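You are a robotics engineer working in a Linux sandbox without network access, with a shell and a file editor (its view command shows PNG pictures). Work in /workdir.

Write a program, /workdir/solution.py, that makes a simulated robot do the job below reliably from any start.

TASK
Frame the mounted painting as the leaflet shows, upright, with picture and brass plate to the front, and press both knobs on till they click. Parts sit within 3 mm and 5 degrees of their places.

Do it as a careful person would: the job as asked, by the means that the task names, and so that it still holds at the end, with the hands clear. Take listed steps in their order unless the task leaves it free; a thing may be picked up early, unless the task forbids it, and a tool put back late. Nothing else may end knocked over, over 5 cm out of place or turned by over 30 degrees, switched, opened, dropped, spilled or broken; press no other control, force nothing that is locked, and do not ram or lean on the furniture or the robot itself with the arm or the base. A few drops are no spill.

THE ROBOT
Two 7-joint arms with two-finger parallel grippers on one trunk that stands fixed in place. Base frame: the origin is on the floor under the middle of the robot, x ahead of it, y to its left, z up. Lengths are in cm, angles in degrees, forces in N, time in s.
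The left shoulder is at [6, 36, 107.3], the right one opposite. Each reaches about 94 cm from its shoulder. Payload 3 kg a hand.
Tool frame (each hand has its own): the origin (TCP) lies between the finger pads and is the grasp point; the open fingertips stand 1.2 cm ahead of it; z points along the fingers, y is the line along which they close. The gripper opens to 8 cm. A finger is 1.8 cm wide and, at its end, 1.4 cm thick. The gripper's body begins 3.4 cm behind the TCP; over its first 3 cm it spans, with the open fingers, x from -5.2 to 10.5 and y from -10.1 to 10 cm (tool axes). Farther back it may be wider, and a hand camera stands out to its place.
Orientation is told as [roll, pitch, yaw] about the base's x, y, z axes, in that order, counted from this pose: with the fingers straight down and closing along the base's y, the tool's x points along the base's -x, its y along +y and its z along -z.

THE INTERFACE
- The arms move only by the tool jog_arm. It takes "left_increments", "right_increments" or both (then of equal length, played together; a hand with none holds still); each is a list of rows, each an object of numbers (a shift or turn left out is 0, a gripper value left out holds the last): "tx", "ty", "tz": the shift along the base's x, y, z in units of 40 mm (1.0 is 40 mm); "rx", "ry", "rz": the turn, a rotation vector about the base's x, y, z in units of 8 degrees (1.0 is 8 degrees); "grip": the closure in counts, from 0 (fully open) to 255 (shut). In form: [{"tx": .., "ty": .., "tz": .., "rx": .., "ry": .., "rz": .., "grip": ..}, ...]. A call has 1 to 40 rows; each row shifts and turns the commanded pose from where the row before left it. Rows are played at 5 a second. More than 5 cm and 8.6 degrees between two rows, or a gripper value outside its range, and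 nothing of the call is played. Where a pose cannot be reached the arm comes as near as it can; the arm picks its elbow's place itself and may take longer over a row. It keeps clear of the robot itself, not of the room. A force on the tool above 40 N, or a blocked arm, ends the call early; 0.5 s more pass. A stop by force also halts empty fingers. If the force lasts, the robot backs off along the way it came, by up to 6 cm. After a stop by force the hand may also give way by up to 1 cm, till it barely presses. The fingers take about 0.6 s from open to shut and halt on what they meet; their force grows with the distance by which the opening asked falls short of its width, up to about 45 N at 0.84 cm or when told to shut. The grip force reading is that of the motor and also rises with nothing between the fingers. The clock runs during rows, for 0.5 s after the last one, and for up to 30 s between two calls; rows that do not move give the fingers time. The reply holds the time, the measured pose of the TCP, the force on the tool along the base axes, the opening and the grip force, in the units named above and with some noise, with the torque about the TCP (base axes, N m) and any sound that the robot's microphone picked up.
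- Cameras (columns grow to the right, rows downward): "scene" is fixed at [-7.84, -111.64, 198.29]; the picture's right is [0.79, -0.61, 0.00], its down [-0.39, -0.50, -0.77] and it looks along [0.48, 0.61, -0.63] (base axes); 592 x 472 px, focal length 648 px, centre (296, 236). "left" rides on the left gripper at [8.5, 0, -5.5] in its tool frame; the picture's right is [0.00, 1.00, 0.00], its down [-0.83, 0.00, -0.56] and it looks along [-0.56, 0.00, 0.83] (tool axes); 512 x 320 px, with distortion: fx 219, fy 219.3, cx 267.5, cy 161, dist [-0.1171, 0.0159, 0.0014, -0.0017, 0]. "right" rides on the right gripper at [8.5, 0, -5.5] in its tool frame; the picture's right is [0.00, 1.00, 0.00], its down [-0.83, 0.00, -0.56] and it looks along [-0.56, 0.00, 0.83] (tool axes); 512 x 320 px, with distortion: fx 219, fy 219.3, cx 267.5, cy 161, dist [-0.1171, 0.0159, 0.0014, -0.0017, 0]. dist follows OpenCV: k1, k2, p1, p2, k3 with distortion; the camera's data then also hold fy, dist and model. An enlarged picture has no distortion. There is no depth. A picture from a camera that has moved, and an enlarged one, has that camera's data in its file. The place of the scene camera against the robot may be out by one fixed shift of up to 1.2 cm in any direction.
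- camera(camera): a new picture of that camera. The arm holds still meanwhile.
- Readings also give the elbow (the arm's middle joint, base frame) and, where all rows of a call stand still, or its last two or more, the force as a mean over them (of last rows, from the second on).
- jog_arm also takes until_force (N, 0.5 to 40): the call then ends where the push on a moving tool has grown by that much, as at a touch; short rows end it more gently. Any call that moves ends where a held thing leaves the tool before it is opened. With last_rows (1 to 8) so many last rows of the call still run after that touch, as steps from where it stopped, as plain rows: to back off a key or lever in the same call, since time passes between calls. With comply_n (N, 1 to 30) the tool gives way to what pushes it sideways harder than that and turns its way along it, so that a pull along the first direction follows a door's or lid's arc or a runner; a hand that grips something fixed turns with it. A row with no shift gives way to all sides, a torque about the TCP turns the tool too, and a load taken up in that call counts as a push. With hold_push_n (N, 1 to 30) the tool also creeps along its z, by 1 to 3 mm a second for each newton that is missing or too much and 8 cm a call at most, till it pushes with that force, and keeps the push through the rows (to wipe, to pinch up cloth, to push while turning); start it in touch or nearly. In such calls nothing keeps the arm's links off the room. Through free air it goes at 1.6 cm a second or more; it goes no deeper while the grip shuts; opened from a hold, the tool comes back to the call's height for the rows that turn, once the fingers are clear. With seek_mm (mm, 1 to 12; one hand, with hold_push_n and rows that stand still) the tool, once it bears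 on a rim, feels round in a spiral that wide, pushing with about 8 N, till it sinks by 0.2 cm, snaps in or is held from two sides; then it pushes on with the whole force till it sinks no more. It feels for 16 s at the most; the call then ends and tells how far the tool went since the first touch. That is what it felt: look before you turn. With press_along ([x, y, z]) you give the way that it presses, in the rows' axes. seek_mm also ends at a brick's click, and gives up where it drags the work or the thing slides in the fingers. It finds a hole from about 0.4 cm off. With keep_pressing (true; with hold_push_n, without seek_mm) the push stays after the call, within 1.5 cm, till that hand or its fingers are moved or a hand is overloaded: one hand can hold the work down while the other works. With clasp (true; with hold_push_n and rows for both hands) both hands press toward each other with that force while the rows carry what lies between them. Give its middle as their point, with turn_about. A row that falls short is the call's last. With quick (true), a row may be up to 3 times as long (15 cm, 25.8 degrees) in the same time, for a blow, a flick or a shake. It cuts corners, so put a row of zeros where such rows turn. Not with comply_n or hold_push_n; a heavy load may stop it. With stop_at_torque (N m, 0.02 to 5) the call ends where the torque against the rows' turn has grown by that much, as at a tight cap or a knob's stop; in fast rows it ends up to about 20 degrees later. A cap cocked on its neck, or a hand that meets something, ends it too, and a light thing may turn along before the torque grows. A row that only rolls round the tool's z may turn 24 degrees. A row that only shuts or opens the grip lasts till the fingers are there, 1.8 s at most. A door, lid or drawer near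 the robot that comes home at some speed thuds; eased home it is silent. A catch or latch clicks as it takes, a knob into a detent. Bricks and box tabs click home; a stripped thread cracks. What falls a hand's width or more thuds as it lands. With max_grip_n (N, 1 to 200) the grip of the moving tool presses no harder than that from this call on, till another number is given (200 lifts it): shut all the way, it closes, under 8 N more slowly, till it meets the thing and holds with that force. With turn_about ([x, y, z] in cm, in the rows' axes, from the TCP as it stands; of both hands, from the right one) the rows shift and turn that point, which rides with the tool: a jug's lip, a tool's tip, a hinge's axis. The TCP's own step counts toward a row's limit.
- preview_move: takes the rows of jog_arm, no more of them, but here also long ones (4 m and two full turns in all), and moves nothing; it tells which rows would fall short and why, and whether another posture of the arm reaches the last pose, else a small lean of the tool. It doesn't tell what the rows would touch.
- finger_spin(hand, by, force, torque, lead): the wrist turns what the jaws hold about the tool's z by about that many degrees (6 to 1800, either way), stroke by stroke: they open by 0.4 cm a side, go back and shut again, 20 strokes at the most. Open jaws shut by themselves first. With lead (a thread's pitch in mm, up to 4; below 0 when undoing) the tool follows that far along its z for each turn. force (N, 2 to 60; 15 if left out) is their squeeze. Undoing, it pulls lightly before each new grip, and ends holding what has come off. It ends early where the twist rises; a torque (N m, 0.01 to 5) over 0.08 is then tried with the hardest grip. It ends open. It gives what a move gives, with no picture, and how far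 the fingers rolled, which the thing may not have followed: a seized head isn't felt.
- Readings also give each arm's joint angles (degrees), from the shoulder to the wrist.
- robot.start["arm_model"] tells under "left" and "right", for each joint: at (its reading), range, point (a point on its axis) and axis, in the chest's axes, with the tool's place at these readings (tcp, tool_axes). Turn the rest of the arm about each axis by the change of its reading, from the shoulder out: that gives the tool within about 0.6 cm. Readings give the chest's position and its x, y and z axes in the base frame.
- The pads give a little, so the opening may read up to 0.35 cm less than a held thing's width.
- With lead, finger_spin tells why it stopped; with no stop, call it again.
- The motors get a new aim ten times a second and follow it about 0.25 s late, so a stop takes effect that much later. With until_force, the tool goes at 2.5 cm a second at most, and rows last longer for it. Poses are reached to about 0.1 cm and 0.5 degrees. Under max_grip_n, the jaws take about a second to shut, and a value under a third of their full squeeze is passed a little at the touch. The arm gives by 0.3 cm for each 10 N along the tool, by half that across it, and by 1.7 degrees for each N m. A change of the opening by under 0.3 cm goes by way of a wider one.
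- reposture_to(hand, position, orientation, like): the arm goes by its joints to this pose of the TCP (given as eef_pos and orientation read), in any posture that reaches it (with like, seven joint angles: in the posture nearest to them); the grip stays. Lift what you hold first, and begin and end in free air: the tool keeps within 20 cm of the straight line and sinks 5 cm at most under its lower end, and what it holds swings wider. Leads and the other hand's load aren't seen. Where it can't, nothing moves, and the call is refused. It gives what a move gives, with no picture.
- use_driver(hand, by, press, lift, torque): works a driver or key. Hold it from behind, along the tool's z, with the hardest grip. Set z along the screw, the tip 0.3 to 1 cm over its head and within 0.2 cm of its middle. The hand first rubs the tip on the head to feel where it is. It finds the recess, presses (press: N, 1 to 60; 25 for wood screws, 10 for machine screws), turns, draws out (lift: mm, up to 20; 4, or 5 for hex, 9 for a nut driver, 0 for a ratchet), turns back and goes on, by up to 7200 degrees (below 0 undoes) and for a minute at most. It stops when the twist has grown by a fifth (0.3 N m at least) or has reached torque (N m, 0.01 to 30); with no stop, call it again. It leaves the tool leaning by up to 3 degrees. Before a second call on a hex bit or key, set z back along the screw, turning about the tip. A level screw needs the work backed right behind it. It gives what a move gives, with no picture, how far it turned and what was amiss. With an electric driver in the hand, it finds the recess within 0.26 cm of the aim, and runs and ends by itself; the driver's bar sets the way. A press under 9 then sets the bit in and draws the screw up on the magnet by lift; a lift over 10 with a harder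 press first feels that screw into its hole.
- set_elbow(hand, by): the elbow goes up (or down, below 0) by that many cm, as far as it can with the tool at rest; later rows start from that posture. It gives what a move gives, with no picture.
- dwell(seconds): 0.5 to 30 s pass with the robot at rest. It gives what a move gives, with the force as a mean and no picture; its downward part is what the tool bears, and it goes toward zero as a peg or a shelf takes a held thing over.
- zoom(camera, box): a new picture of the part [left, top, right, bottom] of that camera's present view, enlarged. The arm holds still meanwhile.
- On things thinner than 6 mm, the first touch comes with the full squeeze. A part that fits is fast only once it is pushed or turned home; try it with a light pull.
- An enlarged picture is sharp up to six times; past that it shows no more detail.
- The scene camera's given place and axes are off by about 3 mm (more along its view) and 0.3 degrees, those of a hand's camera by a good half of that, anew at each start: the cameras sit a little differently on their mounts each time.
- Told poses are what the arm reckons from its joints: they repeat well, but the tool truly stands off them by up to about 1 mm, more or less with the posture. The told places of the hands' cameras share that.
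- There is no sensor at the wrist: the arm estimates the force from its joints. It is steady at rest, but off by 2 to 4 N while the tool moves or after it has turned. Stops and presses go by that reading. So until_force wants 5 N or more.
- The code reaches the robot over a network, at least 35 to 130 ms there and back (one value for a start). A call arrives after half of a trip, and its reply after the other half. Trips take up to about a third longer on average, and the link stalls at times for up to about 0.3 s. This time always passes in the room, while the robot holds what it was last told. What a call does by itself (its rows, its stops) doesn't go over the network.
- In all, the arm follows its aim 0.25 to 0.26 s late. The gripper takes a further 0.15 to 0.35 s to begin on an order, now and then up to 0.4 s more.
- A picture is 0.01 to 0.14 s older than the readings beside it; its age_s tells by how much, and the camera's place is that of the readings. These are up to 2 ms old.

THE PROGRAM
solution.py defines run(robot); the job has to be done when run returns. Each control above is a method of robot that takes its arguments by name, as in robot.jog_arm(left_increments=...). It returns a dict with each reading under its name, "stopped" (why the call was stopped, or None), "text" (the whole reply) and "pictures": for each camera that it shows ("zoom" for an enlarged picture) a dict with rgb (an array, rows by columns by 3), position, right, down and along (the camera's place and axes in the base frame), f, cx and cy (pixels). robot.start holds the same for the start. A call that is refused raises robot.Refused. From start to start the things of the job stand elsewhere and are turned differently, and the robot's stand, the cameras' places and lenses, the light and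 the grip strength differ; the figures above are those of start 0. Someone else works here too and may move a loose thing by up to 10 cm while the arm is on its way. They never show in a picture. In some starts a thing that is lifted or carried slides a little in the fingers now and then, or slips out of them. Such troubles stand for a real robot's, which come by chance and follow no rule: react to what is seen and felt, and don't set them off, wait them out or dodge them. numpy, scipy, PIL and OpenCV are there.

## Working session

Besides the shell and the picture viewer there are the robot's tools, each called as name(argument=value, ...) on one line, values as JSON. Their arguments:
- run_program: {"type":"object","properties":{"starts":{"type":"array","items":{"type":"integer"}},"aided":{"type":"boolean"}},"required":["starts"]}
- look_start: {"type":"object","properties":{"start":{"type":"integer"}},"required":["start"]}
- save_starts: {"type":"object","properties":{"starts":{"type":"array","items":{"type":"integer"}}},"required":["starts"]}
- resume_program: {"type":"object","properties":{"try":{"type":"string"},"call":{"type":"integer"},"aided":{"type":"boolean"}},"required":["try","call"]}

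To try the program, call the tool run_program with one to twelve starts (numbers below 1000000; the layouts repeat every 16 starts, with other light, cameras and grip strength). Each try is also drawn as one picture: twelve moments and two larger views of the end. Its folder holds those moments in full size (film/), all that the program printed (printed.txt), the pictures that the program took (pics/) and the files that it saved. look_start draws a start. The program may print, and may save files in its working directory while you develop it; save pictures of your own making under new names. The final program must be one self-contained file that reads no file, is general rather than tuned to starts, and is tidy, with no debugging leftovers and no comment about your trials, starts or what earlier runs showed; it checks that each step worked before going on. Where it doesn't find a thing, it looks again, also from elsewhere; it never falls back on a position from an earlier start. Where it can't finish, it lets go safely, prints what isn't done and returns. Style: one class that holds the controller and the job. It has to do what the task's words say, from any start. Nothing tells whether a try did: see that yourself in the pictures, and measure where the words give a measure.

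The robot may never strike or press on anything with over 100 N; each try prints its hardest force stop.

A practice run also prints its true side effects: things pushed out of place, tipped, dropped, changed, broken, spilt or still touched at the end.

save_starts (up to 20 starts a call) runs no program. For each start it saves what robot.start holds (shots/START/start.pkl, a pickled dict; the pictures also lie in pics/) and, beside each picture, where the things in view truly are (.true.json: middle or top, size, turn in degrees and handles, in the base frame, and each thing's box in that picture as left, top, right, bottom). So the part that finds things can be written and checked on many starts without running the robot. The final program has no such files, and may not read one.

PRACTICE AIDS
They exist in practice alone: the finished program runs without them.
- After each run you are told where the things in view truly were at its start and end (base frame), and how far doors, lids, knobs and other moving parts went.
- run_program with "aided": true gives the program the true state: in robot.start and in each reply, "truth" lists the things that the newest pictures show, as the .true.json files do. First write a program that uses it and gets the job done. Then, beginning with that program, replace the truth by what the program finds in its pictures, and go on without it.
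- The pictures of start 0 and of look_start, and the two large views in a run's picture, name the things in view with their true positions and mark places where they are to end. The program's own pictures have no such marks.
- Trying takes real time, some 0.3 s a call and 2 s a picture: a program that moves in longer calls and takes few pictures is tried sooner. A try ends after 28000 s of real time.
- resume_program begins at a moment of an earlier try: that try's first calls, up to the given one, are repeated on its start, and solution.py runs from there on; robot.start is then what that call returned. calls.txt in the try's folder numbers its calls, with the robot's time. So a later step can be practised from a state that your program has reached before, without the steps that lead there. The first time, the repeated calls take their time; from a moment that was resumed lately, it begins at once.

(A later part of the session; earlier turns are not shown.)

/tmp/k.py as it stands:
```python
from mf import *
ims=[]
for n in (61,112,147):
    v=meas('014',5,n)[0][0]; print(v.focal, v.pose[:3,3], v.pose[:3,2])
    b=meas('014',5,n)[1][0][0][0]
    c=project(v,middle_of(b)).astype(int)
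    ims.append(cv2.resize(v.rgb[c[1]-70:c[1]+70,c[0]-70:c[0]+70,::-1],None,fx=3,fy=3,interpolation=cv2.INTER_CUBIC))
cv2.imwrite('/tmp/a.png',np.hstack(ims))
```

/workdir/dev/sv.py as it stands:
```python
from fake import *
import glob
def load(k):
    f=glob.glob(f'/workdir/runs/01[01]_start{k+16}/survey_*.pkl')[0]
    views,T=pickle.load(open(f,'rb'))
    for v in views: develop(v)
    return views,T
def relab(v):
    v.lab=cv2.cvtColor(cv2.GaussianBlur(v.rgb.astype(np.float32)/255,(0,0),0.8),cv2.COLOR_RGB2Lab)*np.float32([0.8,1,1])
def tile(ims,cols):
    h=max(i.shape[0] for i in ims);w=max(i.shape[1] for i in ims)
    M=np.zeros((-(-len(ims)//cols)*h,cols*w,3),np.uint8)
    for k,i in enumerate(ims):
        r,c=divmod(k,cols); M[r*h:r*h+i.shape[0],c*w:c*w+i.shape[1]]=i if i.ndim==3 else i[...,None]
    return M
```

run_program(starts=[49,51,66,67,73,74,75,76,77,78,79,80])

```text
start 49: the program ran to its end; ended at 38 s after 25 calls; force stops 0; side effects: none; picture: runs/022_start49/film.png
truly, at the start (base frame, cm): frame plinth middle [77.9, -19.0, 76.2], turned -92.0 degrees; grooved post middle [70.6, 2.7, 76.6], turned -117.0 degrees; grooved post middle [71.7, -36.6, 76.6], turned -98.0 degrees; clear pane middle [76.4, -55.0, 84.5], turned -93.0 degrees; window mount middle [72.0, 16.9, 84.5], turned -65.0 degrees; mounted painting middle [91.5, -26.3, 84.5], turned -99.0 degrees; backing board middle [86.8, 10.1, 84.5], turned -97.0 degrees; top rail middle [62.9, -14.8, 75.7], turned -94.0 degrees; brass knob middle [68.3, -11.7, 76.1], turned -103.0 degrees; brass knob middle [69.9, -17.0, 76.1], turned -98.0 degrees; slotted block middle [71.8, 16.8, 76.3], turned -65.0 degrees; slotted block middle [86.6, 10.1, 76.3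], turned -97.0 degrees
truly, at the end (base frame, cm): frame plinth middle [77.9, -19.0, 76.2], turned -92.0 degrees; grooved post middle [70.6, 2.7, 76.6], turned -117.0 degrees; grooved post middle [71.7, -36.6, 76.6], turned -98.0 degrees; clear pane middle [76.4, -55.0, 84.5], turned -93.0 degrees; window mount middle [72.0, 16.9, 84.5], turned -65.0 degrees; mounted painting middle [91.5, -26.3, 84.5], turned -99.0 degrees; backing board middle [86.8, 10.1, 84.5], turned -97.0 degrees; top rail middle [62.9, -14.8, 75.7], turned -94.0 degrees; brass knob middle [68.3, -11.7, 76.1], turned -103.0 degrees; brass knob middle [69.9, -17.0, 76.1], turned -98.0 degrees
[25 38s] Traceback (most recent call last):
  File "solution.py", line 2242, in run
    try: d.run()
         ~~~~~^^
  File "solution.py", line 1900, in run
  
 undone ['post', 'post', 'board', 'painting', 'mount', 'pane', 'rail', 'knob', 'knob'] []

start 51: the program ran to its end; ended at 36 s after 25 calls; force stops 0; side effects: none; picture: runs/022_start51/film.png
truly, at the start (base frame, cm): frame plinth middle [81.8, -17.7, 76.2], turned -105.0 degrees; grooved post middle [70.9, 2.6, 76.6], turned -87.0 degrees; grooved post middle [76.2, -32.9, 76.6], turned -91.0 degrees; clear pane middle [65.6, -41.2, 84.5], turned -128.0 degrees; window mount middle [75.7, 13.2, 84.5], turned -84.0 degrees; mounted painting middle [84.7, -45.2, 84.5], turned -120.0 degrees; backing board middle [88.5, 6.1, 84.5], turned -76.0 degrees; top rail middle [63.8, -17.1, 75.7], turned -94.0 degrees; brass knob middle [70.5, -14.0, 76.1], turned -78.0 degrees; brass knob middle [72.0, -24.3, 76.1], turned -93.0 degrees; slotted block middle [65.7, -41.2, 76.3], turned -128.0 degrees; slotted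 block middle [75.6, 13.2, 76.3], turned -84.0 degrees; slotted block middle [84.6, -45.1, 76.3], turned -120.0 degrees
truly, at the end (base frame, cm): frame plinth middle [81.8, -17.7, 76.2], turned -105.0 degrees; grooved post middle [70.9, 2.6, 76.6], turned -87.0 degrees; grooved post middle [76.2, -32.9, 76.6], turned -91.0 degrees; clear pane middle [65.6, -41.2, 84.5], turned -128.0 degrees; window mount middle [75.7, 13.2, 84.5], turned -84.0 degrees; mounted painting middle [84.7, -45.2, 84.5], turned -120.0 degrees; backing board middle [88.5, 6.1, 84.5], turned -76.0 degrees; top rail middle [63.8, -17.1, 75.7], turned -94.0 degrees; brass knob middle [70.5, -14.0, 76.1], turned -78.0 degrees; brass knob middle [72.0, -24.3, 76.1], turned -93.0 degrees
[25 36s] Traceback (most recent call last):
  File "solution.py", line 2242, in run
    try: d.run()
         ~~~~~^^
  File "solution.py", line 1900, in run
  
 undone ['post', 'post', 'board', 'painting', 'mount', 'pane', 'rail', 'knob', 'knob'] []

start 66: the program ran to its end; ended at 37 s after 24 calls; force stops 0; side effects: none; picture: runs/022_start66/film.png
truly, at the start (base frame, cm): frame plinth middle [80.0, -16.7, 76.2], turned -103.0 degrees; grooved post middle [76.3, -1.7, 76.6], turned -88.0 degrees; grooved post middle [77.9, -33.1, 76.6], turned -97.0 degrees; clear pane middle [67.9, -46.3, 84.5], turned -112.0 degrees; window mount middle [67.1, 13.9, 84.5], turned -93.0 degrees; mounted painting middle [84.1, -45.2, 84.5], turned -67.0 degrees; backing board middle [87.5, 6.7, 84.5], turned -96.0 degrees; top rail middle [60.4, -17.6, 75.7], turned -104.0 degrees; brass knob middle [70.6, -6.9, 76.1], turned -87.0 degrees; brass knob middle [67.7, -12.8, 76.1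], turned -61.0 degrees; slotted block middle [68.1, -46.3, 76.3], turned -112.0 degrees; slotted block middle [66.9, 13.9, 76.3], turned -93.0 degrees; slotted block middle [84.0, -45.3, 76.3], turned -67.0 degrees
truly, at the end (base frame, cm): frame plinth middle [80.0, -16.7, 76.2], turned -103.0 degrees; grooved post middle [76.3, -1.7, 76.6], turned -88.0 degrees; grooved post middle [77.9, -33.1, 76.6], turned -97.0 degrees; clear pane middle [67.9, -46.3, 84.5], turned -112.0 degrees; window mount middle [67.1, 13.9, 84.5], turned -93.0 degrees; mounted painting middle [84.1, -45.2, 84.5], turned -67.0 degrees; backing board middle [87.5, 6.7, 84.5], turned -96.0 degrees; top rail middle [60.4, -17.6, 75.7], turned -104.0 degrees; brass knob middle [70.6, -6.9, 76.1], turned -87.0 degrees; brass knob middle [67.7, -12.8, 76.1], turned -61.0 degrees
[24 37s] Traceback (most recent call last):
  File "solution.py", line 2242, in run
    try: d.run()
         ~~~~~^^
  File "solution.py", line 1900, in run
  
 undone ['post', 'post', 'board', 'painting', 'mount', 'pane', 'rail', 'knob', 'knob'] []

start 67: the program ran to its end; ended at 38 s after 25 calls; force stops 0; side effects: none; picture: runs/022_start67/film.png
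truly, at the start (base frame, cm): frame plinth middle [81.8, -17.7, 76.2], turned -105.0 degrees; grooved post middle [70.9, 2.6, 76.6], turned -87.0 degrees; grooved post middle [76.2, -32.9, 76.6], turned -91.0 degrees; clear pane middle [65.6, -41.2, 84.5], turned -128.0 degrees; window mount middle [75.7, 13.2, 84.5], turned -84.0 degrees; mounted painting middle [84.7, -45.2, 84.5], turned -120.0 degrees; backing board middle [88.5, 6.1, 84.5], turned -76.0 degrees; top rail middle [63.8, -17.1, 75.7], turned -94.0 degrees; brass knob middle [70.5, -14.0, 76.1], turned -78.0 degrees; brass knob middle [72.0, -24.3, 76.1], turned -93.0 degrees; slotted block middle [65.7, -41.2, 76.3], turned -128.0 degrees; slotted block middle [75.6, 13.2, 76.3], turned -84.0 degrees; slotted block middle [84.6, -45.1, 76.3], turned -120.0 degrees
truly, at the end (base frame, cm): frame plinth middle [81.8, -17.7, 76.2], turned -105.0 degrees; grooved post middle [70.9, 2.6, 76.6], turned -87.0 degrees; grooved post middle [76.2, -32.9, 76.6], turned -91.0 degrees; clear pane middle [65.6, -41.2, 84.5], turned -128.0 degrees; window mount middle [75.7, 13.2, 84.5], turned -84.0 degrees; mounted painting middle [84.7, -45.2, 84.5], turned -120.0 degrees; backing board middle [88.5, 6.1, 84.5], turned -76.0 degrees; top rail middle [63.8, -17.1, 75.7], turned -94.0 degrees; brass knob middle [70.5, -14.0, 76.1], turned -78.0 degrees; brass knob middle [72.0, -24.3, 76.1], turned -93.0 degrees
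[25 38s] Traceback (most recent call last):
  File "solution.py", line 2242, in run
    try: d.run()
         ~~~~~^^
  File "solution.py", line 1900, in run
  
 undone ['post', 'post', 'board', 'painting', 'mount', 'pane', 'rail', 'knob', 'knob'] []

start 73: the program ran to its end; ended at 37 s after 25 calls; force stops 0; side effects: none; picture: runs/022_start73/film.png
truly, at the start (base frame, cm): frame plinth middle [77.6, -15.4, 76.2], turned -85.0 degrees; grooved post middle [67.5, 1.0, 76.6], turned -97.0 degrees; grooved post middle [75.2, -29.8, 76.6], turned -91.0 degrees; clear pane middle [70.4, -48.6, 84.5], turned -53.0 degrees; window mount middle [69.0, 19.4, 84.5], turned -75.0 degrees; mounted painting middle [83.3, -44.0, 84.5], turned -122.0 degrees; backing board middle [87.5, 7.1, 84.5], turned -95.0 degrees; top rail middle [59.9, -22.8, 75.7], turned -88.0 degrees; brass knob middle [65.5, -11.2, 76.1], turned -83.0 degrees; brass knob middle [65.8, -23.3, 76.1], turned -106.0 degrees; slotted block middle [68.9, 19.4, 76.3], turned -75.0 degrees; slotted block middle [70.6, -48.5, 76.3], turned -53.0 degrees
truly, at the end (base frame, cm): frame plinth middle [77.6, -15.4, 76.2], turned -85.0 degrees; grooved post middle [67.5, 1.0, 76.6], turned -97.0 degrees; grooved post middle [75.2, -29.8, 76.6], turned -91.0 degrees; clear pane middle [70.4, -48.6, 84.5], turned -53.0 degrees; window mount middle [69.0, 19.4, 84.5], turned -75.0 degrees; mounted painting middle [83.3, -44.0, 84.5], turned -122.0 degrees; backing board middle [87.5, 7.1, 84.5], turned -95.0 degrees; top rail middle [59.9, -22.8, 75.7], turned -88.0 degrees; brass knob middle [65.5, -11.2, 76.1], turned -83.0 degrees; brass knob middle [65.8, -23.3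, 76.1], turned -106.0 degrees
[25 37s] Traceback (most recent call last):
  File "solution.py", line 2242, in run
    try: d.run()
         ~~~~~^^
  File "solution.py", line 1900, in run
  
 undone ['post', 'post', 'board', 'painting', 'mount', 'pane', 'rail', 'knob', 'knob'] []

start 74: the program ran to its end; ended at 38 s after 26 calls; force stops 0; side effects: none; picture: runs/022_start74/film.png
truly, at the start (base frame, cm): frame plinth middle [79.0, -18.9, 76.2], turned -83.0 degrees; grooved post middle [72.3, -1.0, 76.6], turned -108.0 degrees; grooved post middle [76.8, -32.8, 76.6], turned -89.0 degrees; clear pane middle [80.0, -55.6, 84.5], turned -81.0 degrees; window mount middle [67.6, 11.1, 84.5], turned -64.0 degrees; mounted painting middle [86.2, -41.9, 84.5], turned -109.0 degrees; backing board middle [91.1, 5.6, 84.5], turned -119.0 degrees; top rail middle [59.8, -15.9, 75.7], turned -95.0 degrees; brass knob middle [69.9, -8.6, 76.1], turned -89.0 degrees; brass knob middle [68.1, -24.8, 76.1], turned -78.0 degrees; slotted block middle [67.4, 11.0, 76.3], turned -64.0 degrees; slotted block middle [91.0, 5.6, 76.3], turned -119.0 degrees
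truly, at the end (base frame, cm): frame plinth middle [79.0, -18.9, 76.2], turned -83.0 degrees; grooved post middle [72.3, -1.0, 76.6], turned -108.0 degrees; grooved post middle [76.8, -32.8, 76.6], turned -89.0 degrees; clear pane middle [80.0, -55.6, 84.5], turned -81.0 degrees; window mount middle [67.6, 11.1, 84.5], turned -64.0 degrees; mounted painting middle [86.2, -41.9, 84.5], turned -109.0 degrees; backing board middle [91.1, 5.6, 84.5], turned -119.0 degrees; top rail middle [59.8, -15.9, 75.7], turned -95.0 degrees; brass knob middle [69.9, -8.6, 76.1], turned -89.0 degrees; brass knob middle [68.1, -24.8, 76.1], turned -78.0 degrees
[26 38s] Traceback (most recent call last):
  File "solution.py", line 2242, in run
    try: d.run()
         ~~~~~^^
  File "solution.py", line 1900, in run
  
 undone ['post', 'post', 'board', 'painting', 'mount', 'pane', 'rail', 'knob', 'knob'] []

start 75: the program ran to its end; ended at 38 s after 25 calls; force stops 0; side effects: none; picture: runs/022_start75/film.png
truly, at the start (base frame, cm): frame plinth middle [78.0, -14.3, 76.2], turned -94.0 degrees; grooved post middle [75.9, -0.7, 76.6], turned -90.0 degrees; grooved post middle [69.2, -33.6, 76.6], turned -89.0 degrees; clear pane middle [68.8, -49.5, 84.5], turned -111.0 degrees; window mount middle [74.1, 17.2, 84.5], turned -104.0 degrees; mounted painting middle [88.2, -43.5, 84.5], turned -80.0 degrees; backing board middle [87.6, 6.6, 84.5], turned -74.0 degrees; top rail middle [62.8, -15.3, 75.7], turned -98.0 degrees; brass knob middle [69.7, -8.6, 76.1], turned -77.0 degrees; brass knob middle [68.7, -17.1, 76.1], turned -101.0 degrees; slotted block middle [74.0, 17.2, 76.3], turned -104.0 degrees; slotted block middle [69.0,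 -49.5, 76.3], turned -111.0 degrees
truly, at the end (base frame, cm): frame plinth middle [78.0, -14.3, 76.2], turned -94.0 degrees; grooved post middle [75.9, -0.7, 76.6], turned -90.0 degrees; grooved post middle [69.2, -33.6, 76.6], turned -89.0 degrees; clear pane middle [68.8, -49.5, 84.5], turned -111.0 degrees; window mount middle [74.1, 17.2, 84.5], turned -104.0 degrees; mounted painting middle [88.2, -43.5, 84.5], turned -80.0 degrees; backing board middle [87.6, 6.6, 84.5], turned -74.0 degrees; top rail middle [62.8, -15.3, 75.7], turned -98.0 degrees; brass knob middle [69.7, -8.6, 76.1], turned -77.0 degrees; brass knob middle [68.7, -17.1, 76.1], turned -101.0 degrees
[25 38s] Traceback (most recent call last):
  File "solution.py", line 2242, in run
    try: d.run()
         ~~~~~^^
  File "solution.py", line 1900, in run
  
 undone ['post', 'post', 'board', 'painting', 'mount', 'pane', 'rail', 'knob', 'knob'] []

start 76: the program ran to its end; ended at 36 s after 24 calls; force stops 0; side effects: none; picture: runs/022_start76/film.png
truly, at the start (base frame, cm): frame plinth middle [79.6, -15.2, 76.2], turned -99.0 degrees; grooved post middle [68.3, 1.8, 76.6], turned -75.0 degrees; grooved post middle [69.4, -29.8, 76.6], turned -91.0 degrees; clear pane middle [68.1, -43.0, 84.5], turned -116.0 degrees; window mount middle [78.0, 17.4, 84.5], turned -81.0 degrees; mounted painting middle [85.7, -42.2, 84.5], turned -72.0 degrees; backing board middle [90.2, 9.2, 84.5], turned -73.0 degrees; top rail middle [60.6, -12.9, 75.7], turned -90.0 degrees; brass knob middle [66.8, -9.2, 76.1], turned -91.0 degrees; brass knob middle [70.8, -11.4, 76.1], turned -83.0 degrees; slotted block middle [68.3, -43.1, 76.3], turned -116.0 degrees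; slotted block middle [77.8, 17.3, 76.3], turned -81.0 degrees
truly, at the end (base frame, cm): frame plinth middle [79.6, -15.2, 76.2], turned -99.0 degrees; grooved post middle [68.3, 1.8, 76.6], turned -75.0 degrees; grooved post middle [69.4, -29.8, 76.6], turned -91.0 degrees; clear pane middle [68.1, -43.0, 84.5], turned -116.0 degrees; window mount middle [78.0, 17.4, 84.5], turned -81.0 degrees; mounted painting middle [85.7, -42.2, 84.5], turned -72.0 degrees; backing board middle [90.2, 9.2, 84.5], turned -73.0 degrees; top rail middle [60.6, -12.9, 75.7], turned -90.0 degrees; brass knob middle [66.8, -9.2, 76.1], turned -91.0 degrees; brass knob middle [70.8, -11.4, 76.1], turned -83.0 degrees
[24 36s] Traceback (most recent call last):
  File "solution.py", line 2242, in run
    try: d.run()
         ~~~~~^^
  File "solution.py", line 1900, in run
  
 undone ['post', 'post', 'board', 'painting', 'mount', 'pane', 'rail', 'knob', 'knob'] []

start 77: the program ran to its end; ended at 35 s after 25 calls; force stops 0; side effects: none; picture: runs/022_start77/film.png
truly, at the start (base frame, cm): frame plinth middle [82.6, -18.5, 76.2], turned -87.0 degrees; grooved post middle [67.8, 0.1, 76.6], turned -88.0 degrees; grooved post middle [75.9, -32.7, 76.6], turned -90.0 degrees; clear pane middle [76.5, -42.7, 84.5], turned -69.0 degrees; window mount middle [71.0, 17.9, 84.5], turned -128.0 degrees; mounted painting middle [87.4, -41.6, 84.5], turned -112.0 degrees; backing board middle [83.7, 10.2, 84.5], turned -88.0 degrees; top rail middle [61.7, -17.3, 75.7], turned -104.0 degrees; brass knob middle [72.3, -10.8, 76.1], turned -98.0 degrees; brass knob middle [70.9, -24.9, 76.1], turned -121.0 degrees; slotted block middle [70.9, 18.0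, 76.3], turned -128.0 degrees; slotted block middle [83.5, 10.2, 76.3], turned -88.0 degrees; slotted block middle [76.6, -42.7, 76.3], turned -69.0 degrees
truly, at the end (base frame, cm): frame plinth middle [82.6, -18.5, 76.2], turned -87.0 degrees; grooved post middle [67.8, 0.1, 76.6], turned -88.0 degrees; grooved post middle [75.9, -32.7, 76.6], turned -90.0 degrees; clear pane middle [76.5, -42.7, 84.5], turned -69.0 degrees; window mount middle [71.0, 17.9, 84.5], turned -128.0 degrees; mounted painting middle [87.4, -41.6, 84.5], turned -112.0 degrees; backing board middle [83.7, 10.2, 84.5], turned -88.0 degrees; top rail middle [61.7, -17.3, 75.7], turned -104.0 degrees; brass knob middle [72.3, -10.8, 76.1], turned -98.0 degrees; brass knob middle [70.9, -24.9, 76.1], turned -121.0 degrees
[25 35s] Traceback (most recent call last):
  File "solution.py", line 2242, in run
    try: d.run()
         ~~~~~^^
  File "solution.py", line 1900, in run
  
 undone ['post', 'post', 'board', 'painting', 'mount', 'pane', 'rail', 'knob', 'knob'] []

start 78: the program ran to its end; ended at 35 s after 25 calls; force stops 0; side effects: none; picture: runs/022_start78/film.png
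truly, at the start (base frame, cm): frame plinth middle [83.1, -14.8, 76.2], turned -107.0 degrees; grooved post middle [74.9, -0.7, 76.6], turned -90.0 degrees; grooved post middle [71.5, -32.1, 76.6], turned -104.0 degrees; clear pane middle [70.2, -43.4, 84.5], turned -60.0 degrees; window mount middle [70.4, 11.2, 84.5], turned -68.0 degrees; mounted painting middle [94.5, -41.1, 84.5], turned -85.0 degrees; backing board middle [83.4, 6.7, 84.5], turned -66.0 degrees; top rail middle [60.6, -17.0, 75.7], turned -84.0 degrees; brass knob middle [66.3, -10.8, 76.1], turned -87.0 degrees; brass knob middle [69.8, -23.6, 76.1], turned -58.0 degrees; slotted block middle [70.4, -43.3, 76.3], turned -60.0 degrees; slotted block middle [70.2, 11.1, 76.3], turned -68.0 degrees
truly, at the end (base frame, cm): frame plinth middle [83.1, -14.8, 76.2], turned -107.0 degrees; grooved post middle [74.9, -0.7, 76.6], turned -90.0 degrees; grooved post middle [71.5, -32.1, 76.6], turned -104.0 degrees; clear pane middle [70.2, -43.4, 84.5], turned -60.0 degrees; window mount middle [70.4, 11.2, 84.5], turned -68.0 degrees; mounted painting middle [94.5, -41.1, 84.5], turned -85.0 degrees; backing board middle [83.4, 6.7, 84.5], turned -66.0 degrees; top rail middle [60.6, -17.0, 75.7], turned -84.0 degrees; brass knob middle [66.3, -10.8, 76.1], turned -87.0 degrees; brass knob middle [69.8, -23.6, 76.1], turned -58.0 degrees
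[25 35s] Traceback (most recent call last):
  File "solution.py", line 2242, in run
    try: d.run()
         ~~~~~^^
  File "solution.py", line 1900, in run
  
 undone ['post', 'post', 'board', 'painting', 'mount', 'pane', 'rail', 'knob', 'knob'] []

start 79: the program ran to its end; ended at 37 s after 25 calls; force stops 0; side effects: none; picture: runs/022_start79/film.png
truly, at the start (base frame, cm): frame plinth middle [77.2, -16.1, 76.2], turned -86.0 degrees; grooved post middle [74.2, 3.5, 76.6], turned -87.0 degrees; grooved post middle [68.7, -31.6, 76.6], turned -89.0 degrees; clear pane middle [72.9, -51.6, 84.5], turned -101.0 degrees; window mount middle [73.7, 16.2, 84.5], turned -55.0 degrees; mounted painting middle [83.5, -44.6, 84.5], turned -115.0 degrees; backing board middle [92.3, 8.6, 84.5], turned -80.0 degrees; top rail middle [61.0, -16.4, 75.7], turned -97.0 degrees; brass knob middle [69.1, -9.5, 76.1], turned -71.0 degrees; brass knob middle [68.3, -17.9, 76.1], turned -85.0 degrees; slotted block middle [73.5, 16.1, 76.3], turned -55.0 degrees; slotted block middle [92.2, 8.5, 76.3], turned -80.0 degrees
truly, at the end (base frame, cm): frame plinth middle [77.2, -16.1, 76.2], turned -86.0 degrees; grooved post middle [74.2, 3.5, 76.6], turned -87.0 degrees; grooved post middle [68.7, -31.6, 76.6], turned -89.0 degrees; clear pane middle [72.9, -51.6, 84.5], turned -101.0 degrees; window mount middle [73.7, 16.2, 84.5], turned -55.0 degrees; mounted painting middle [83.5, -44.6, 84.5], turned -115.0 degrees; backing board middle [92.3, 8.6, 84.5], turned -80.0 degrees; top rail middle [61.0, -16.4, 75.7], turned -97.0 degrees; brass knob middle [69.1, -9.5, 76.1], turned -71.0 degrees; brass knob middle [68.3, -17.9,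 76.1], turned -85.0 degrees
[25 37s] Traceback (most recent call last):
  File "solution.py", line 2242, in run
    try: d.run()
         ~~~~~^^
  File "solution.py", line 1900, in run
  
 undone ['post', 'post', 'board', 'painting', 'mount', 'pane', 'rail', 'knob', 'knob'] []

start 80: the program ran to its end; ended at 39 s after 26 calls; force stops 0; side effects: none; picture: runs/022_start80/film.png
truly, at the start (base frame, cm): frame plinth middle [83.1, -18.1, 76.2], turned -72.0 degrees; grooved post middle [82.2, -0.5, 76.6], turned -97.0 degrees; grooved post middle [75.9, -32.7, 76.6], turned -90.0 degrees; clear pane middle [68.7, -47.7, 84.5], turned -103.0 degrees; window mount middle [74.9, 18.5, 84.5], turned -85.0 degrees; mounted painting middle [84.6, -40.3, 84.5], turned -90.0 degrees; backing board middle [89.9, 10.3, 84.5], turned -100.0 degrees; top rail middle [61.5, -14.6, 75.7], turned -101.0 degrees; brass knob middle [68.2, -11.0, 76.1], turned -82.0 degrees; brass knob middle [72.3, -21.7, 76.1], turned -74.0 degrees; slotted block middle [74.7, 18.5, 76.3], turned -85.0 degrees; slotted block middle [89.8, 10.3, 76.3], turned -100.0 degrees
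truly, at the end (base frame, cm): frame plinth middle [83.1, -18.1, 76.2], turned -72.0 degrees; grooved post middle [82.2, -0.5, 76.6], turned -97.0 degrees; grooved post middle [75.9, -32.7, 76.6], turned -90.0 degrees; clear pane middle [68.7, -47.7, 84.5], turned -103.0 degrees; window mount middle [74.9, 18.5, 84.5], turned -85.0 degrees; mounted painting middle [84.6, -40.3, 84.5], turned -90.0 degrees; backing board middle [89.9, 10.3, 84.5], turned -100.0 degrees; top rail middle [61.5, -14.6, 75.7], turned -101.0 degrees; brass knob middle [68.2, -11.0, 76.1], turned -82.0 degrees; brass knob middle [72.3, -21.7, 76.1], turned -74.0 degrees
[26 39s] Traceback (most recent call last):
  File "solution.py", line 2242, in run
    try: d.run()
         ~~~~~^^
  File "solution.py", line 1900, in run
  
 undone ['post', 'post', 'board', 'painting', 'mount', 'pane', 'rail', 'knob', 'knob'] []
```

```bash
cd /workdir; tail -n 40 runs/022_start49/log.txt | cut -c1-220
```

```text
  File "solution.py", line 2242, in run
    try: d.run()
         ~~~~~^^
  File "solution.py", line 1900, in run
    while setbacks < SETBACKS and not self.attempt(self.work):
                                      ~~~~~~~~~~~~^^^^^^^^^^^
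  File "solution.py", line 1889, in attempt
    step(*arguments)
    ~~~~^^^^^^^^^^^^
  File "solution.py", line 1861, in work
    self.take_stock()
    ~~~~~~~~~~~~~~~^^
  File "solution.py", line 1845, in take_stock
    self.survey()
    ~~~~~~~~~~~^^
  File "solution.py", line 2074, in survey
    self.read_table(views)
    ~~~~~~~~~~~~~~~^^^^^^^
  File "solution.py", line 2195, in read_table
    s.quiet=True; Framer.read_table(s,views); s.quiet=False
                  ~~~~~~~~~~~~~~~~~^^^^^^^^^
  File "solution.py", line 2057, in read_table
    while self.find_one(kinds, views, plan, covered):
          ~~~~~~~~~~~~~^^^^^^^^^^^^^^^^^^^^^^^^^^^^^
  File "solution.py", line 2002, in find_one
    trials.append((self.locate(part, views, plan, covered, propped) - 0.05 * propped, part))
                   ~~~~~~~~~~~^^^^^^^^^^^^^^^^^^^^^^^^^^^^^^^^^^^^^
  File "solution.py", line 1975, in locate
    group = self.group_of(part)
  File "solution.py", line 1041, in group_of
    return self.frame if part.kind == "plinth" else [part] + ([part.block] if part.block else [])
           ^^^^^^^^^^
  File "solution.py", line 788, in frame
    return [self.plinth] + [part for part in self.parts if part.seat is not None]
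            ^^^^^^^^^^^
  File "solution.py", line 784, in plinth
    return self.all_of("plinth")[0]
           ~~~~~~~~~~~~~~~~~~~~~^^^
IndexError: list index out of range
```

```bash
cd /workdir/dev; sed -n 1130,1493p ctl.py
```

```text
            if k % 4 == 0 or not compact:
                self.close_in(part, seat)
            if self.try_entry(part, seat, 0.045 * np.sqrt(k) * np.array([np.cos(2.4 * k), np.sin(2.4 * k)])):
                return
            self.nudge(part.holder, (0.8 if compact else 2.0) * Z)
        raise RuntimeError(f"the {part.kind} won't go in")

    def push_home(self, part, seat):
        """Lowers a sheet as far as the fingers can go with it; presses any other part into its place."""
        hand, force = part.holder, PUSH.get(part.kind)
        if force:
            self.nudge(hand, -(self.height_over(part, seat) + 0.5 + 0.03 * force) * Z, step=0.15, until_force=force)
            return
        for _ in range(4):
            entry, release = self.stroke(part, inverse(part.in_hand))
            way = [self.over(part, seat, height) for height in (-self.depth(part, seat), release - entry)]
            self.glide(hand, *way, step=0.5, until_force=9)
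            if self.wedged([self.photo(OTHER[hand], corners_of(boxes_of(self.all_of("post"))))], 0.55):
                break
            if self.height_over(part, seat) < release + 1.0:
                return
            self.nudge(hand, 0.3 * Z)
            self.sight(part, seat, 0.3)
            if self.depth(part, seat) < 0.1:
                break
        raise RuntimeError(f"the {part.kind} jams in its grooves")

    def install(self, part):
        """Fetches a part, lines it up over its place, lowers it home and checks that it sits there."""
        seat = self.present(part)
        hand, self.clicked = part.holder, False
        try:
            self.start_in(part, seat)
            self.push_home(part, seat)
        except RuntimeError:
            if part.holder:
                self.nudge(hand, max(self.depth(part, seat) + 3, 0) * Z, step=0.8)
            if part.holder or self.depth(part, seat) < 0.3:
                raise
        self.let_go(hand, 1.2)
        self.variety = 0.0
        part.seat, self.parts = seat, self.but([part]) + [part]
        self.confirm(part, hand)

    def confirm(self, part, hand):
        """Makes sure that a part is in its seat, pressing it down if it isn't home yet."""
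        quality, height = self.check_seat(part, HANDS)
        if quality < 0.6:
            self.rest(hand)
            self.look_at(OTHER[hand], corners_of(boxes_of([part])), (-0.7, 0.5 * SIDE[OTHER[hand]], 1), 26, 20, self.frame)
            quality, height = self.check_seat(part, [OTHER[hand]])
        if quality < 0.6:
            self.parts = self.but([part])
            raise RuntimeError(f"the {part.kind} is not in its place")
        part.pose = self.plinth.pose @ shift(0, 0, height) @ part.seat
        part.home = height < 0.25 and (self.clicked or part.kind != "knob")
        if not part.home:
            self.press(part)

    def check_seat(self, part, hands):
        """How well the cameras, from where they are, show a part over its seat, and how high it stands there."""
        part.pose = self.plinth.pose @ part.seat
        views = [self.photo(hand, corners_of(boxes_of([part])), 3.0) for hand in hands]
        self.measure(views, [([other for other in self.frame if other is not part], self.plinth.pose, STANDING)], ARM_SLACK)
        part.pose = self.plinth.pose @ part.seat
        lifts = np.array([shift(0, 0, z) for z in np.arange(0, self.stroke(part, np.eye(4))[0], 0.1)])
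        return self.best_fit(part, views, lifts, part.pose, SEATED, 3), self.height_over(part, part.seat)

    def press(self, part):
        """Presses with shut fingers on the top of a part that stands in its seat but isn't home."""
        top = corners_of(SHAPES[part.kind].boxes)[:, 2].max()
        presses = [self.plinth.pose @ shift(part.seat[:3, 3]) @ top_grasp(top + 1.2, yaw) for yaw in range(0, 360, 90)]
        height = max(self.height_over(part, part.seat), 4.5 * (part.kind in GROOVE_X))
        routes = [[shift(0, 0, z) @ press for z in (0.3, height + 3)] for press in presses]
        found = [plan for hand in HANDS for plan in self.plans(
            hand, routes, self.hand_boxes(hand, 0), self.obstacles(hand, [part], other_arm=False), margin=0.05)]
        if not found:
            raise RuntimeError(f"no hand can press on the {part.kind}")
        plan = min(found, key=lambda plan: plan.cost)
        hand, force = plan.hand, PUSH.get(part.kind, 10) + 4
        self.rest(OTHER[hand])
        self.set_opening(hand, 0)
        self.travel(hand, plan.angles[-1])
        self.clicked = False
        self.nudge(hand, -(height + 3.5 + 0.03 * force) * Z, step=0.2, until_force=force)
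        self.nudge(hand, Z)
        self.nudge(hand, -1.6 * Z, step=0.15, until_force=6)
        height = self.tool(hand)[2, 3] - presses[plan.index][2, 3]
        self.nudge(hand, 4 * Z)
        part.pose, part.home = self.plinth.pose @ shift(0, 0, max(height, 0)) @ part.seat, height < 0.3
        if not part.home:
            raise RuntimeError(f"the {part.kind} won't go home")

    def undone(self):
        """The parts that are not home yet, in the leaflet's order."""
        return [kind for kind in ORDER for _ in range(KIT.get(kind, 1) - sum(part.home for part in self.all_of(kind)))]

    def take_stock(self):
        """Finds the parts, puts down what isn't needed yet, and lifts off what lies on something else."""
        self.survey()
        if not self.all_of("plinth"):
            raise RuntimeError("the plinth is nowhere to be seen")
        if not self.plinth.home:
            self.site = self.workplace()
        for part in self.held():
            if part.kind != self.undone()[0] or not self.plinth.home:
                self.park(part)
        for part in sorted(self.loose(), key=lambda part: not is_propped(part)):
            if part.kind in ("plinth", *PUSH) and not (part.examined or part.home or self.held()):
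                self.examine(part)
            if is_propped(part) and not self.held():
                self.park(part, boxes_of([part]))
                raise RuntimeError(f"the {part.kind} lay on something")

    def work(self):
        self.take_stock()
        if len(self.frame) == 1 and not self.held():
            self.place_plinth()
        while self.undone():
            kind = self.undone()[0]
            waiting = [part for part in self.all_of(kind) if not part.home]
            if not waiting:
                raise RuntimeError(f"the {kind} is nowhere to be seen")
            part = max(waiting, key=lambda part: (part.seat is not None, part.holder is not None, part.pose[1, 3]))
            (self.install if part.seat is None else self.press)(part)
        self.look_over()

    def look_over(self):
        """Looks at the finished frame from the front: picture and plate have to show, and the knobs to be down."""
        self.rest("left")
        points = corners_of(boxes_of(self.frame))
        self.look_at("right", points, self.plinth.pose[:3, :3] @ (-1, -0.25, 0.5), 26, 16, self.frame)
        views, painting = [self.photo("right", points)], self.all_of("painting")[0]
        shown = {"picture": max(self.shares(views, "paint", painting.pose, WINDOW), default=0) > 0.03,
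                 "brass plate": max(self.shares(views, "brass", self.plinth.pose, PLATE), default=0) > 0.2}
        self.faults = [f"the {thing} doesn't show at the front" for thing in shown if not shown[thing]]
        for knob in self.all_of("knob"):
            self.clicked = True
            self.confirm(knob, "left")

    def attempt(self, step, *arguments):
        """Runs a step and tells whether it worked. When a trouble comes again, other plans are favoured."""
        try:
            step(*arguments)
            return True
        except (RuntimeError, self.robot.Refused) as trouble:
            self.report(trouble)
            self.variety, self.trouble = (self.variety + 1.5) * (str(trouble) == self.trouble), str(trouble)
            return False

    def run(self):
        for hand in HANDS:
            self.attempt(self.calibrate, hand)
        setbacks, fewest = 0, len(self.undone())
        while setbacks < SETBACKS and not self.attempt(self.work):
            setbacks, fewest = (setbacks + 1) * (len(self.undone()) >= fewest), min(fewest, len(self.undone()))
        for part in self.held() * 3:
            if part.holder:
                self.attempt(self.park, part)
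        for hand in HANDS * 2:
            self.attempt(self.rest, hand)
        faults = [f"the {kind} is not in its place" for kind in self.undone()] + self.faults
        print(f"Not done: {'; '.join(faults)}." if faults else "The painting is framed.")

    def report(self, trouble):
        print(f"Setback: {trouble}.")

    def mask(self, view, what="table"):
        """1 where the picture shows the bare table top (or brass, or brown board), 0 elsewhere."""
        green, yellow = np.moveaxis(view.tint - self.table_tint[view.camera], -1, 0)
        if what == "brass":
            return np.float32((yellow > 0.3) & (yellow > -1.3 * green))
        if what == "brown":
            return np.float32(green < -0.36)
        if what == "paint":
            return np.float32((green > 0.1) | (yellow < -0.45) | (yellow > 0.4))
        green = green + 0.4 * np.minimum(yellow, 0) - 0.4 * np.maximum(yellow - 0.25, 0)
        return np.float32(np.clip((green + 0.15) / 0.07, 0, 1) * (view.rgb[..., 0] < 243))

    def shares(self, views, what, pose, points):
        """For each view that faces a part's front (-x), the share of its points that show a colour."""
        points, found = apply(pose, points).reshape(-1, 3), []
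        for view in views:
            values, shown = look_up(view, self.mask(view, what), points)
            if shown.mean() > 0.5 and unit(points.mean(0) - view.pose[:3, 3]) @ pose[:3, 0] > 0.25:
                found.append(float(values[shown].mean()))
        return found

    def colour_share(self, views, what, points):
        """The share of the points that show a colour, in the views that have them in the picture."""
        looks = [look_up(view, self.mask(view, what), points) for view in views]
        return float(np.median([values[shown].mean() for values, shown in looks if shown.mean() > 0.5] or [0]))

    def map_table(self, views):
        """Finds the table's colour and edges; returns a plan of it and how covered its cells are."""
        middle = lattice(shift(75, -12, self.table_high[2]), (18, 50, 0), 1.0).reshape(-1, 3)
        for hand in {view.camera for view in views} - set(self.table_tint):
            tints = [look_up(view, view.tint, middle) for view in views if view.camera == hand]
            self.table_tint[hand] = np.median(np.concatenate([tint[shown] for tint, shown in tints]), 0)
        plan = lattice(shift(82, -15, self.table_high[2] + 0.9), (34, 68, 0), CELL)[:, :, 0]
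        looks = [look_up(view, self.mask(view), plan) for view in views]
        count = sum(shown.astype(int) for _, shown in looks)
        bare = np.minimum(sum(values * shown for values, shown in looks) / np.clip(count / 3, 1, 1.5), 1)
        xs, ys = plan[bare.mean(1) > 0.3, 0, 0], plan[0, bare.mean(0) > 0.3, 1]
        if not self.parts:
            self.table_low[:2], self.table_high[1] = (xs[0] - 1.3, ys[0] - 1.3), ys[-1] + 1.3
        on_table = ((plan[..., :2] > self.table_low[:2] + 1.3) & (plan[..., :2] < self.table_high[:2] - 1.3)).all(-1)
        covered = (1 - bare) * on_table * (count > 0)
        return plan, np.float32(covered)

    def unexplained(self, views, plan, covered, known):
        """The covered cells that the pictures show and that none of the known parts accounts for."""
        covered, cells = covered.copy(), covered > 0.1
        witnesses = sum(look_up(view, view.tint, plan[cells])[1]
                        & ~hidden(view.pose[:3, 3], plan[cells], boxes_of(known) + view.robot, 0.3) for view in views)
        covered[cells] *= witnesses >= min(2, len(views))
        return covered

    def clutter(self, views):
        """Boxes on the patches of the table that something unknown covers."""
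        plan, covered = self.map_table(views)
        patches = np.uint8(self.unexplained(views, plan, covered, self.parts) > 0.6)
        patches = cv2.morphologyEx(patches, cv2.MORPH_OPEN, np.ones((5, 5)))
        outlines = cv2.findContours(patches, cv2.RETR_EXTERNAL, cv2.CHAIN_APPROX_SIMPLE)[0]
        rectangles = [cv2.minAreaRect(np.float32(plan[line[:, 0, 1], line[:, 0, 0], :2])) for line in outlines]
        return [(placed(*middle, self.table_high[2], yaw), np.r_[np.array(size) / 2 + 0.5, 4.5]) for middle, size, yaw in rectangles]

    def locate(self, part, views, plan, covered, propped=False):
        """Lays a part where it best explains the covered cells; returns how well it fits there."""
        group = self.group_of(part)
        covered = self.unexplained(views, plan, covered, [other for other in self.but(group) if other.kind != "pane"])
        yaws = {"knob": [0], "leaflet": range(-45, 46, 2)}.get(part.kind, range(-90, 90, 3))
        rests = resting_poses(part.kind)[:1 if part.kind == "knob" else None]
        results = [(0.0, part.pose)]
        for _ in range(6 if part.kind == "knob" else 1):
            trials = [(*footprint(plan, covered, size, yaws), rest) for rest, size in rests]
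            best, spot, _ = max(trials, key=lambda trial: trial[0])
            covered *= np.linalg.norm(plan[..., :2] - spot[:2, 3], axis=-1) > 2.5
            for score, spot, rest in trials:
                if score > (-1.3 if propped else max(-0.7, best - 0.15)):
                    move_group(group, shift(0, 0, self.table_high[2]) @ spot @ rest @ inverse(part.pose))
                    if part.kind == "knob":
                        results.append((self.match_knob(part, views, 1.0), part.pose))
                    else:
                        results.append((self.match_propped(part, views) if propped else self.match(part, views, 1.0, 3), part.pose))
        quality, pose = max(results, key=lambda result: result[0])
        move_group(group, pose @ inverse(part.pose))
        return quality

    def find_one(self, kinds, views, plan, covered):
        """Adds the missing part of one of the kinds that the pictures show best; tells whether there was one."""
        trials = []
        for propped in (False, True):
            for kind in kinds:
                if len(self.all_of(kind)) < KIT[kind] and (kind in BARS or not propped):
                    part = new_part(kind, np.eye(4))
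                    trials.append((self.locate(part, views, plan, covered, propped) - 0.05 * propped, part))
            quality, part = max(trials, key=lambda trial: trial[0], default=(0, None))
            if quality > 0.6:
                break
        if quality > 0:
            self.parts.append(part)
            if part.kind == "plinth" and max(self.shares(views, "brass", part.pose, PLATE), default=0) < 0.2:
                part.pose = part.pose @ turn(Z, 180)
        return quality > 0

    def name_sheet(self, pose, views):
        """How unlike each of the four sheets the one at this pose looks."""
        def both_sides(what, points):
            return self.shares(views, what, pose, points) + self.shares(views, what, pose @ turn(Z, 180), points) or [0.5]

        clear, edge = (min(0.7 * np.percentile(both_sides("table", points), [50, 100]).sum(), 1) for points in (WINDOW, BORDER))
        brown = np.median(both_sides("brown", WINDOW))
        return {"board": clear + edge + 1 - brown, "painting": clear + edge + brown,
                "mount": 1 - clear + edge, "pane": 2 - clear - edge}

    def stock_blocks(self, views):
        """Tells from the pictures which of the missing sheets stands in which block."""
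        trials = []
        for block in [part for part in self.loose() if part.kind == "block"]:
            if any(not self.all_of(kind) for kind in GROOVE_X):
                sheet = new_part("pane", block.pose @ shift(0, 0, SLOT_FLOOR))
                sheet.block = block
                self.match(sheet, views, 0.75, 4.5)
                if self.measure(views, [([sheet], sheet.pose, IN_SLOT)])[0][0] > 0.5:
                    trials += [(cost, kind, sheet) for kind, cost in self.name_sheet(sheet.pose, views).items()]
        for cost, kind, sheet in sorted(trials, key=lambda trial: trial[0]):
            if cost < 1.0 and not self.all_of(kind) and not any(part is sheet for part in self.parts):
                sheet.kind = kind
                self.parts.append(sheet)
                if kind == "painting" and max(self.shares(views, "paint", sheet.pose, WINDOW), default=1) < 0.03:
                    sheet.pose = sheet.pose @ turn(Z, 180)

    def read_table(self, views):
        """Checks the known parts against the pictures, and looks for those that are missing."""
        plan, covered = self.map_table(views)
        for part in self.loose():
            before, group = part.pose, self.group_of(part)
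            quality = self.match(part, views, 0.5, 0)
            if part.kind == "plinth" and quality < 0.45:
                if self.locate(part, views, plan, covered) < quality + 0.15:
                    move_group(group, before @ inverse(part.pose))
            elif self.held():
                move_group(group, before @ inverse(part.pose))
            elif quality < (0.75 if part.kind in BARS else 0.3):
                self.parts = self.but(group)
        if self.held():
            return
        for kinds in (["leaflet"], ["plinth"], ["block"], BARS, ["knob"]):
            if "knob" in kinds:
                self.measure(views, [self.body(part) for part in self.loose()], ARM_SLACK)
            while self.find_one(kinds, views, plan, covered):
                pass
            if "block" in kinds:
                self.stock_blocks(views)
        for part in self.loose():
            if self.match(part, views, 0, 0) < 0.55 and not part.home:
                self.parts = self.but(self.group_of(part))

    def loose(self):
        """One part of each group that stands on the table by itself."""
        return [part for part in self.parts if part.holder is None and part.seat is None
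                and not any(other.block is part for other in self.parts)]

    def survey(self):
        """Looks over the whole table from several sides, and again from elsewhere if something is missing."""
        for spread in (0, 6, 9):
            views = self.survey_views(spread)
            self.read_table(views)
            if self.held() or len(self.parts) == sum(KIT.values()) + len(GROOVE_X):
                return
        self.unknown = self.clutter(views)

    def survey_views(self, spread=0):
        views, free = [], [hand for hand in HANDS if self.load(hand) is None]
        for hand in free if self.parts else ():
            self.rest(hand)
        self.unknown = [box((53, -90, 70), (130, 50, 99)), box((95, -90, 70), (130, 50, 110))]
        try:
            for hand in free:
                for eye, middle in SURVEY[hand]:
                    patch = corners_of([box((54, middle - 30, 75), (100, middle + 30, 75.1))])
                    toward = eye - patch.mean(0) + self.random.uniform(-spread, spread, 3) * [1, 2, 0]
                    self.look_at(hand, patch, toward, np.linalg.norm(toward), 6)
                    views.append(self.photo(hand, patch, 3))
                self.rest(hand)
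        finally:
            self.unknown = []
        return views


ORDER = ("post", "board", "painting", "mount", "pane", "rail", "knob")
SETBACKS = 12
KIT = {"leaflet": 1, "plinth": 1, "block": 4, "rail": 1, "post": 2, "knob": 2}
WINDOW = lattice(shift(0, 0, 10), (0, 3, 4.5), 0.3)
BORDER = np.concatenate([lattice(shift(0, y, 11), (0, 0, 5), 0.3) for y in (-5.6, 5.6)])
GROOVED_FACE = lattice(shift(0, 1.1, 13), (1.25, 0, 4), 0.05)[:, 0, ::5]
PLATE = lattice(shift(-4, 0, -1.2), (0, 2, 0.3), 0.25)
SURVEY = {"left": [((72, 0, 122), -2), ((66, 30, 120), 8), ((48, 14, 116), 4)],
          "right": [((52, -22, 118), -24), ((74, -26, 122), -28), ((64, -62, 118), -42)]}


def run(robot):
    Framer(robot).run()
```

```bash
cd /workdir/dev; grep -n "def group_of" -A3 ctl.py; grep -n "def frame\b" -B1 -A3 ctl.py; cat k.py; cat mf.py; ls ../runs/022_start49/ | head -30; grep -n "def locate" -A45 ../runs/021_start49/solution.py | head -120
```

```text
423:    def group_of(self, part):
424-        """The parts that stand or lie together with this one."""
425-        return self.frame if part.kind == "plinth" else [part] + ([part.block] if part.block else [])
426-
170-    @property
171:    def frame(self):
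172-        return [self.plinth] + [part for part in self.parts if part.seat is not None]
173-
174-    def hand_boxes(self, hand, opening=None, loaded=True):
from mf import *
run,k,n,tag=sys.argv[1:5]
f=state(run,int(k),tag)
views,parts,tint=pickle.load(open(f'/workdir/runs/{run}_start{k}/survey_{n}.pkl','rb'))
for v in views: develop(v)
f.parts,f.table_tint=parts,tint
t=time.process_time(); ol=f.locate
def loc(p,*a):
    q=ol(p,*a); print('  locate',p.kind,a[3:],round(q,2),middle_of(p),round(time.process_time()-t)); return q
f.locate=loc
f.read_table(views)
print(len(f.parts),[(p.kind,middle_of(p).round(1).tolist(),round(distance(p.pose,levelled(p.pose))[1]),round(f.match(p,views,0,0),2)) for p in f.loose() if p.kind in('post','rail','knob')])
print('clutter',[(m[:2,3].round(),h.round(1)) for m,h in f.clutter(views)])
ims=[]
for w in views:
    im=w.rgb[:,:,::-1].copy()
    for p in f.parts:
        for u in project(w,edge_points(w,[p],f.but([p]),6.)[0]): cv2.circle(im,(int(u[0]*8),int(u[1]*8)),5,(255,0,255),-1,cv2.LINE_AA,3)
    ims.append(im)
cv2.imwrite('/tmp/a.png',tile(ims,3))
from sv import *
import __main__
def state(run,k,tag):
    f=Framer(FakeRobot(k%16)); f.__dict__.update(pickle.load(open(f'/workdir/runs/{run}_start{k}/state_{tag}.pkl','rb'))); return f
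def meas(run,k,n):
    views,bodies,others,cs,o=pickle.load(open(glob.glob(f'/workdir/runs/{run}_start{k}/m{n:04d}_*.pkl')[-1],'rb'))
    for v in views: develop(v)
    return views,bodies,others,cs,o
if __name__=='__main__':
    f=state('012',8,124); views,bodies,others,cs,o=meas('012',8,127)
    f.parts=others+bodies[0][0]; v=views[0]
    m=f.mask(v); print(f.table_tint, np.median(v.tint[m>0.5],0))
    cv2.imwrite('/tmp/a.png',np.hstack([v.rgb[...,::-1],np.uint8(np.dstack([m]*3)*255)]))
def part_pkl(run,k,n):
    views,part,others,rest=pickle.load(open(sorted(glob.glob(f'/workdir/runs/{run}_start{k}/m{n:04d}_*_[rb]e*.pkl'))[-1],'rb'))
    for v in views: develop(v)
    tag=max(int(x.split('_')[-1][:-4]) for x in glob.glob(f'/workdir/runs/{run}_start{k}/state_*.pkl'))
    f=state(run,k,tag); f.parts=others+[part]
    return f,views,part,rest
calls.txt
film
film.png
log.txt
m0001_001_openpads.jpg
m0001_001_openpads.pkl
m0002_002_openpads.jpg
m0002_002_openpads.pkl
pics
printed.txt
solution.py
survey_25.pkl
1892:    def locate(self, part, views, plan, covered):
1893-        """Finds a part among the covered cells that nothing known accounts for; tells whether it did."""
1894-        group = self.group_of(part)
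1895-        known, cells = boxes_of([other for other in self.but(group) if other.kind != "pane"]), covered > 0.1
1896-        witnesses = sum(look_up(view, view.tint, plan[cells])[1] & ~hidden(view.pose[:3, 3], plan[cells], known, 0.3)
1897-                        for view in views)
1898-        covered = covered.copy()
1899-        covered[cells] *= witnesses >= 2
1900-        yaws = {"knob": [0], "leaflet": range(-45, 46, 2)}.get(part.kind, range(-90, 90, 3))
1901-        results = []
1902-        for _ in range(6 if part.kind == "knob" else 1):
1903-            trials = [(*footprint(plan, covered, size, yaws), rest) for rest, size in resting_poses(part.kind)]
1904-            trials = trials[:1] if part.kind == "knob" else trials
1905-            best, spot, _ = max(trials, key=lambda trial: trial[0])
1906-            covered *= np.linalg.norm(plan[..., :2] - spot[:2, 3], axis=-1) > 2.5
1907-            for score, spot, rest in trials:
1908-                if score > max(-0.7, best - 0.15):
1909-                    move_group(group, shift(0, 0, self.table_high[2]) @ spot @ rest @ inverse(part.pose))
1910-                    quality = self.match_knob(part, views, 1.0) if part.kind == "knob" else self.match(part, views, 1.0, 3)
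1911-                    results.append((quality, part.pose))
1912-        if results:
1913-            move_group(group, max(results, key=lambda result: result[0])[1] @ inverse(part.pose))
1914-        return bool(results)
1915-
1916-    def name_sheet(self, pose, views):
1917-        """How unlike each of the four sheets the one at this pose looks."""
1918-        def both_sides(what, points):
1919-            return self.shares(views, what, pose, points) + self.shares(views, what, pose @ turn(Z, 180), points) or [0.5]
1920-
1921-        clear, edge = (min(0.7 * np.percentile(both_sides("table", points), [50, 100]).sum(), 1) for points in (WINDOW, BORDER))
1922-        brown = np.median(both_sides("brown", WINDOW))
1923-        return {"board": clear + edge + 1 - brown, "painting": clear + edge + brown,
1924-                "mount": 1 - clear + edge, "pane": 2 - clear - edge}
1925-
1926-    def stock_blocks(self, views):
1927-        """Tells from the pictures which of the missing sheets stands in which block."""
1928-        trials = []
1929-        for block in [part for part in self.loose() if part.kind == "block"]:
1930-            if any(not self.all_of(kind) for kind in GROOVE_X):
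1931-                sheet = new_part("pane", block.pose @ shift(0, 0, SLOT_FLOOR))
1932-                sheet.block = block
1933-                self.match(sheet, views, 0.75, 4.5)
1934-                if self.measure(views, [([sheet], sheet.pose, IN_SLOT)])[0][0] > 0.5:
1935-                    trials += [(cost, kind, sheet) for kind, cost in self.name_sheet(sheet.pose, views).items()]
1936-        for cost, kind, sheet in sorted(trials, key=lambda trial: trial[0]):
1937-            if cost < 1.0 and not self.all_of(kind) and not any(part is sheet for part in self.parts):
```

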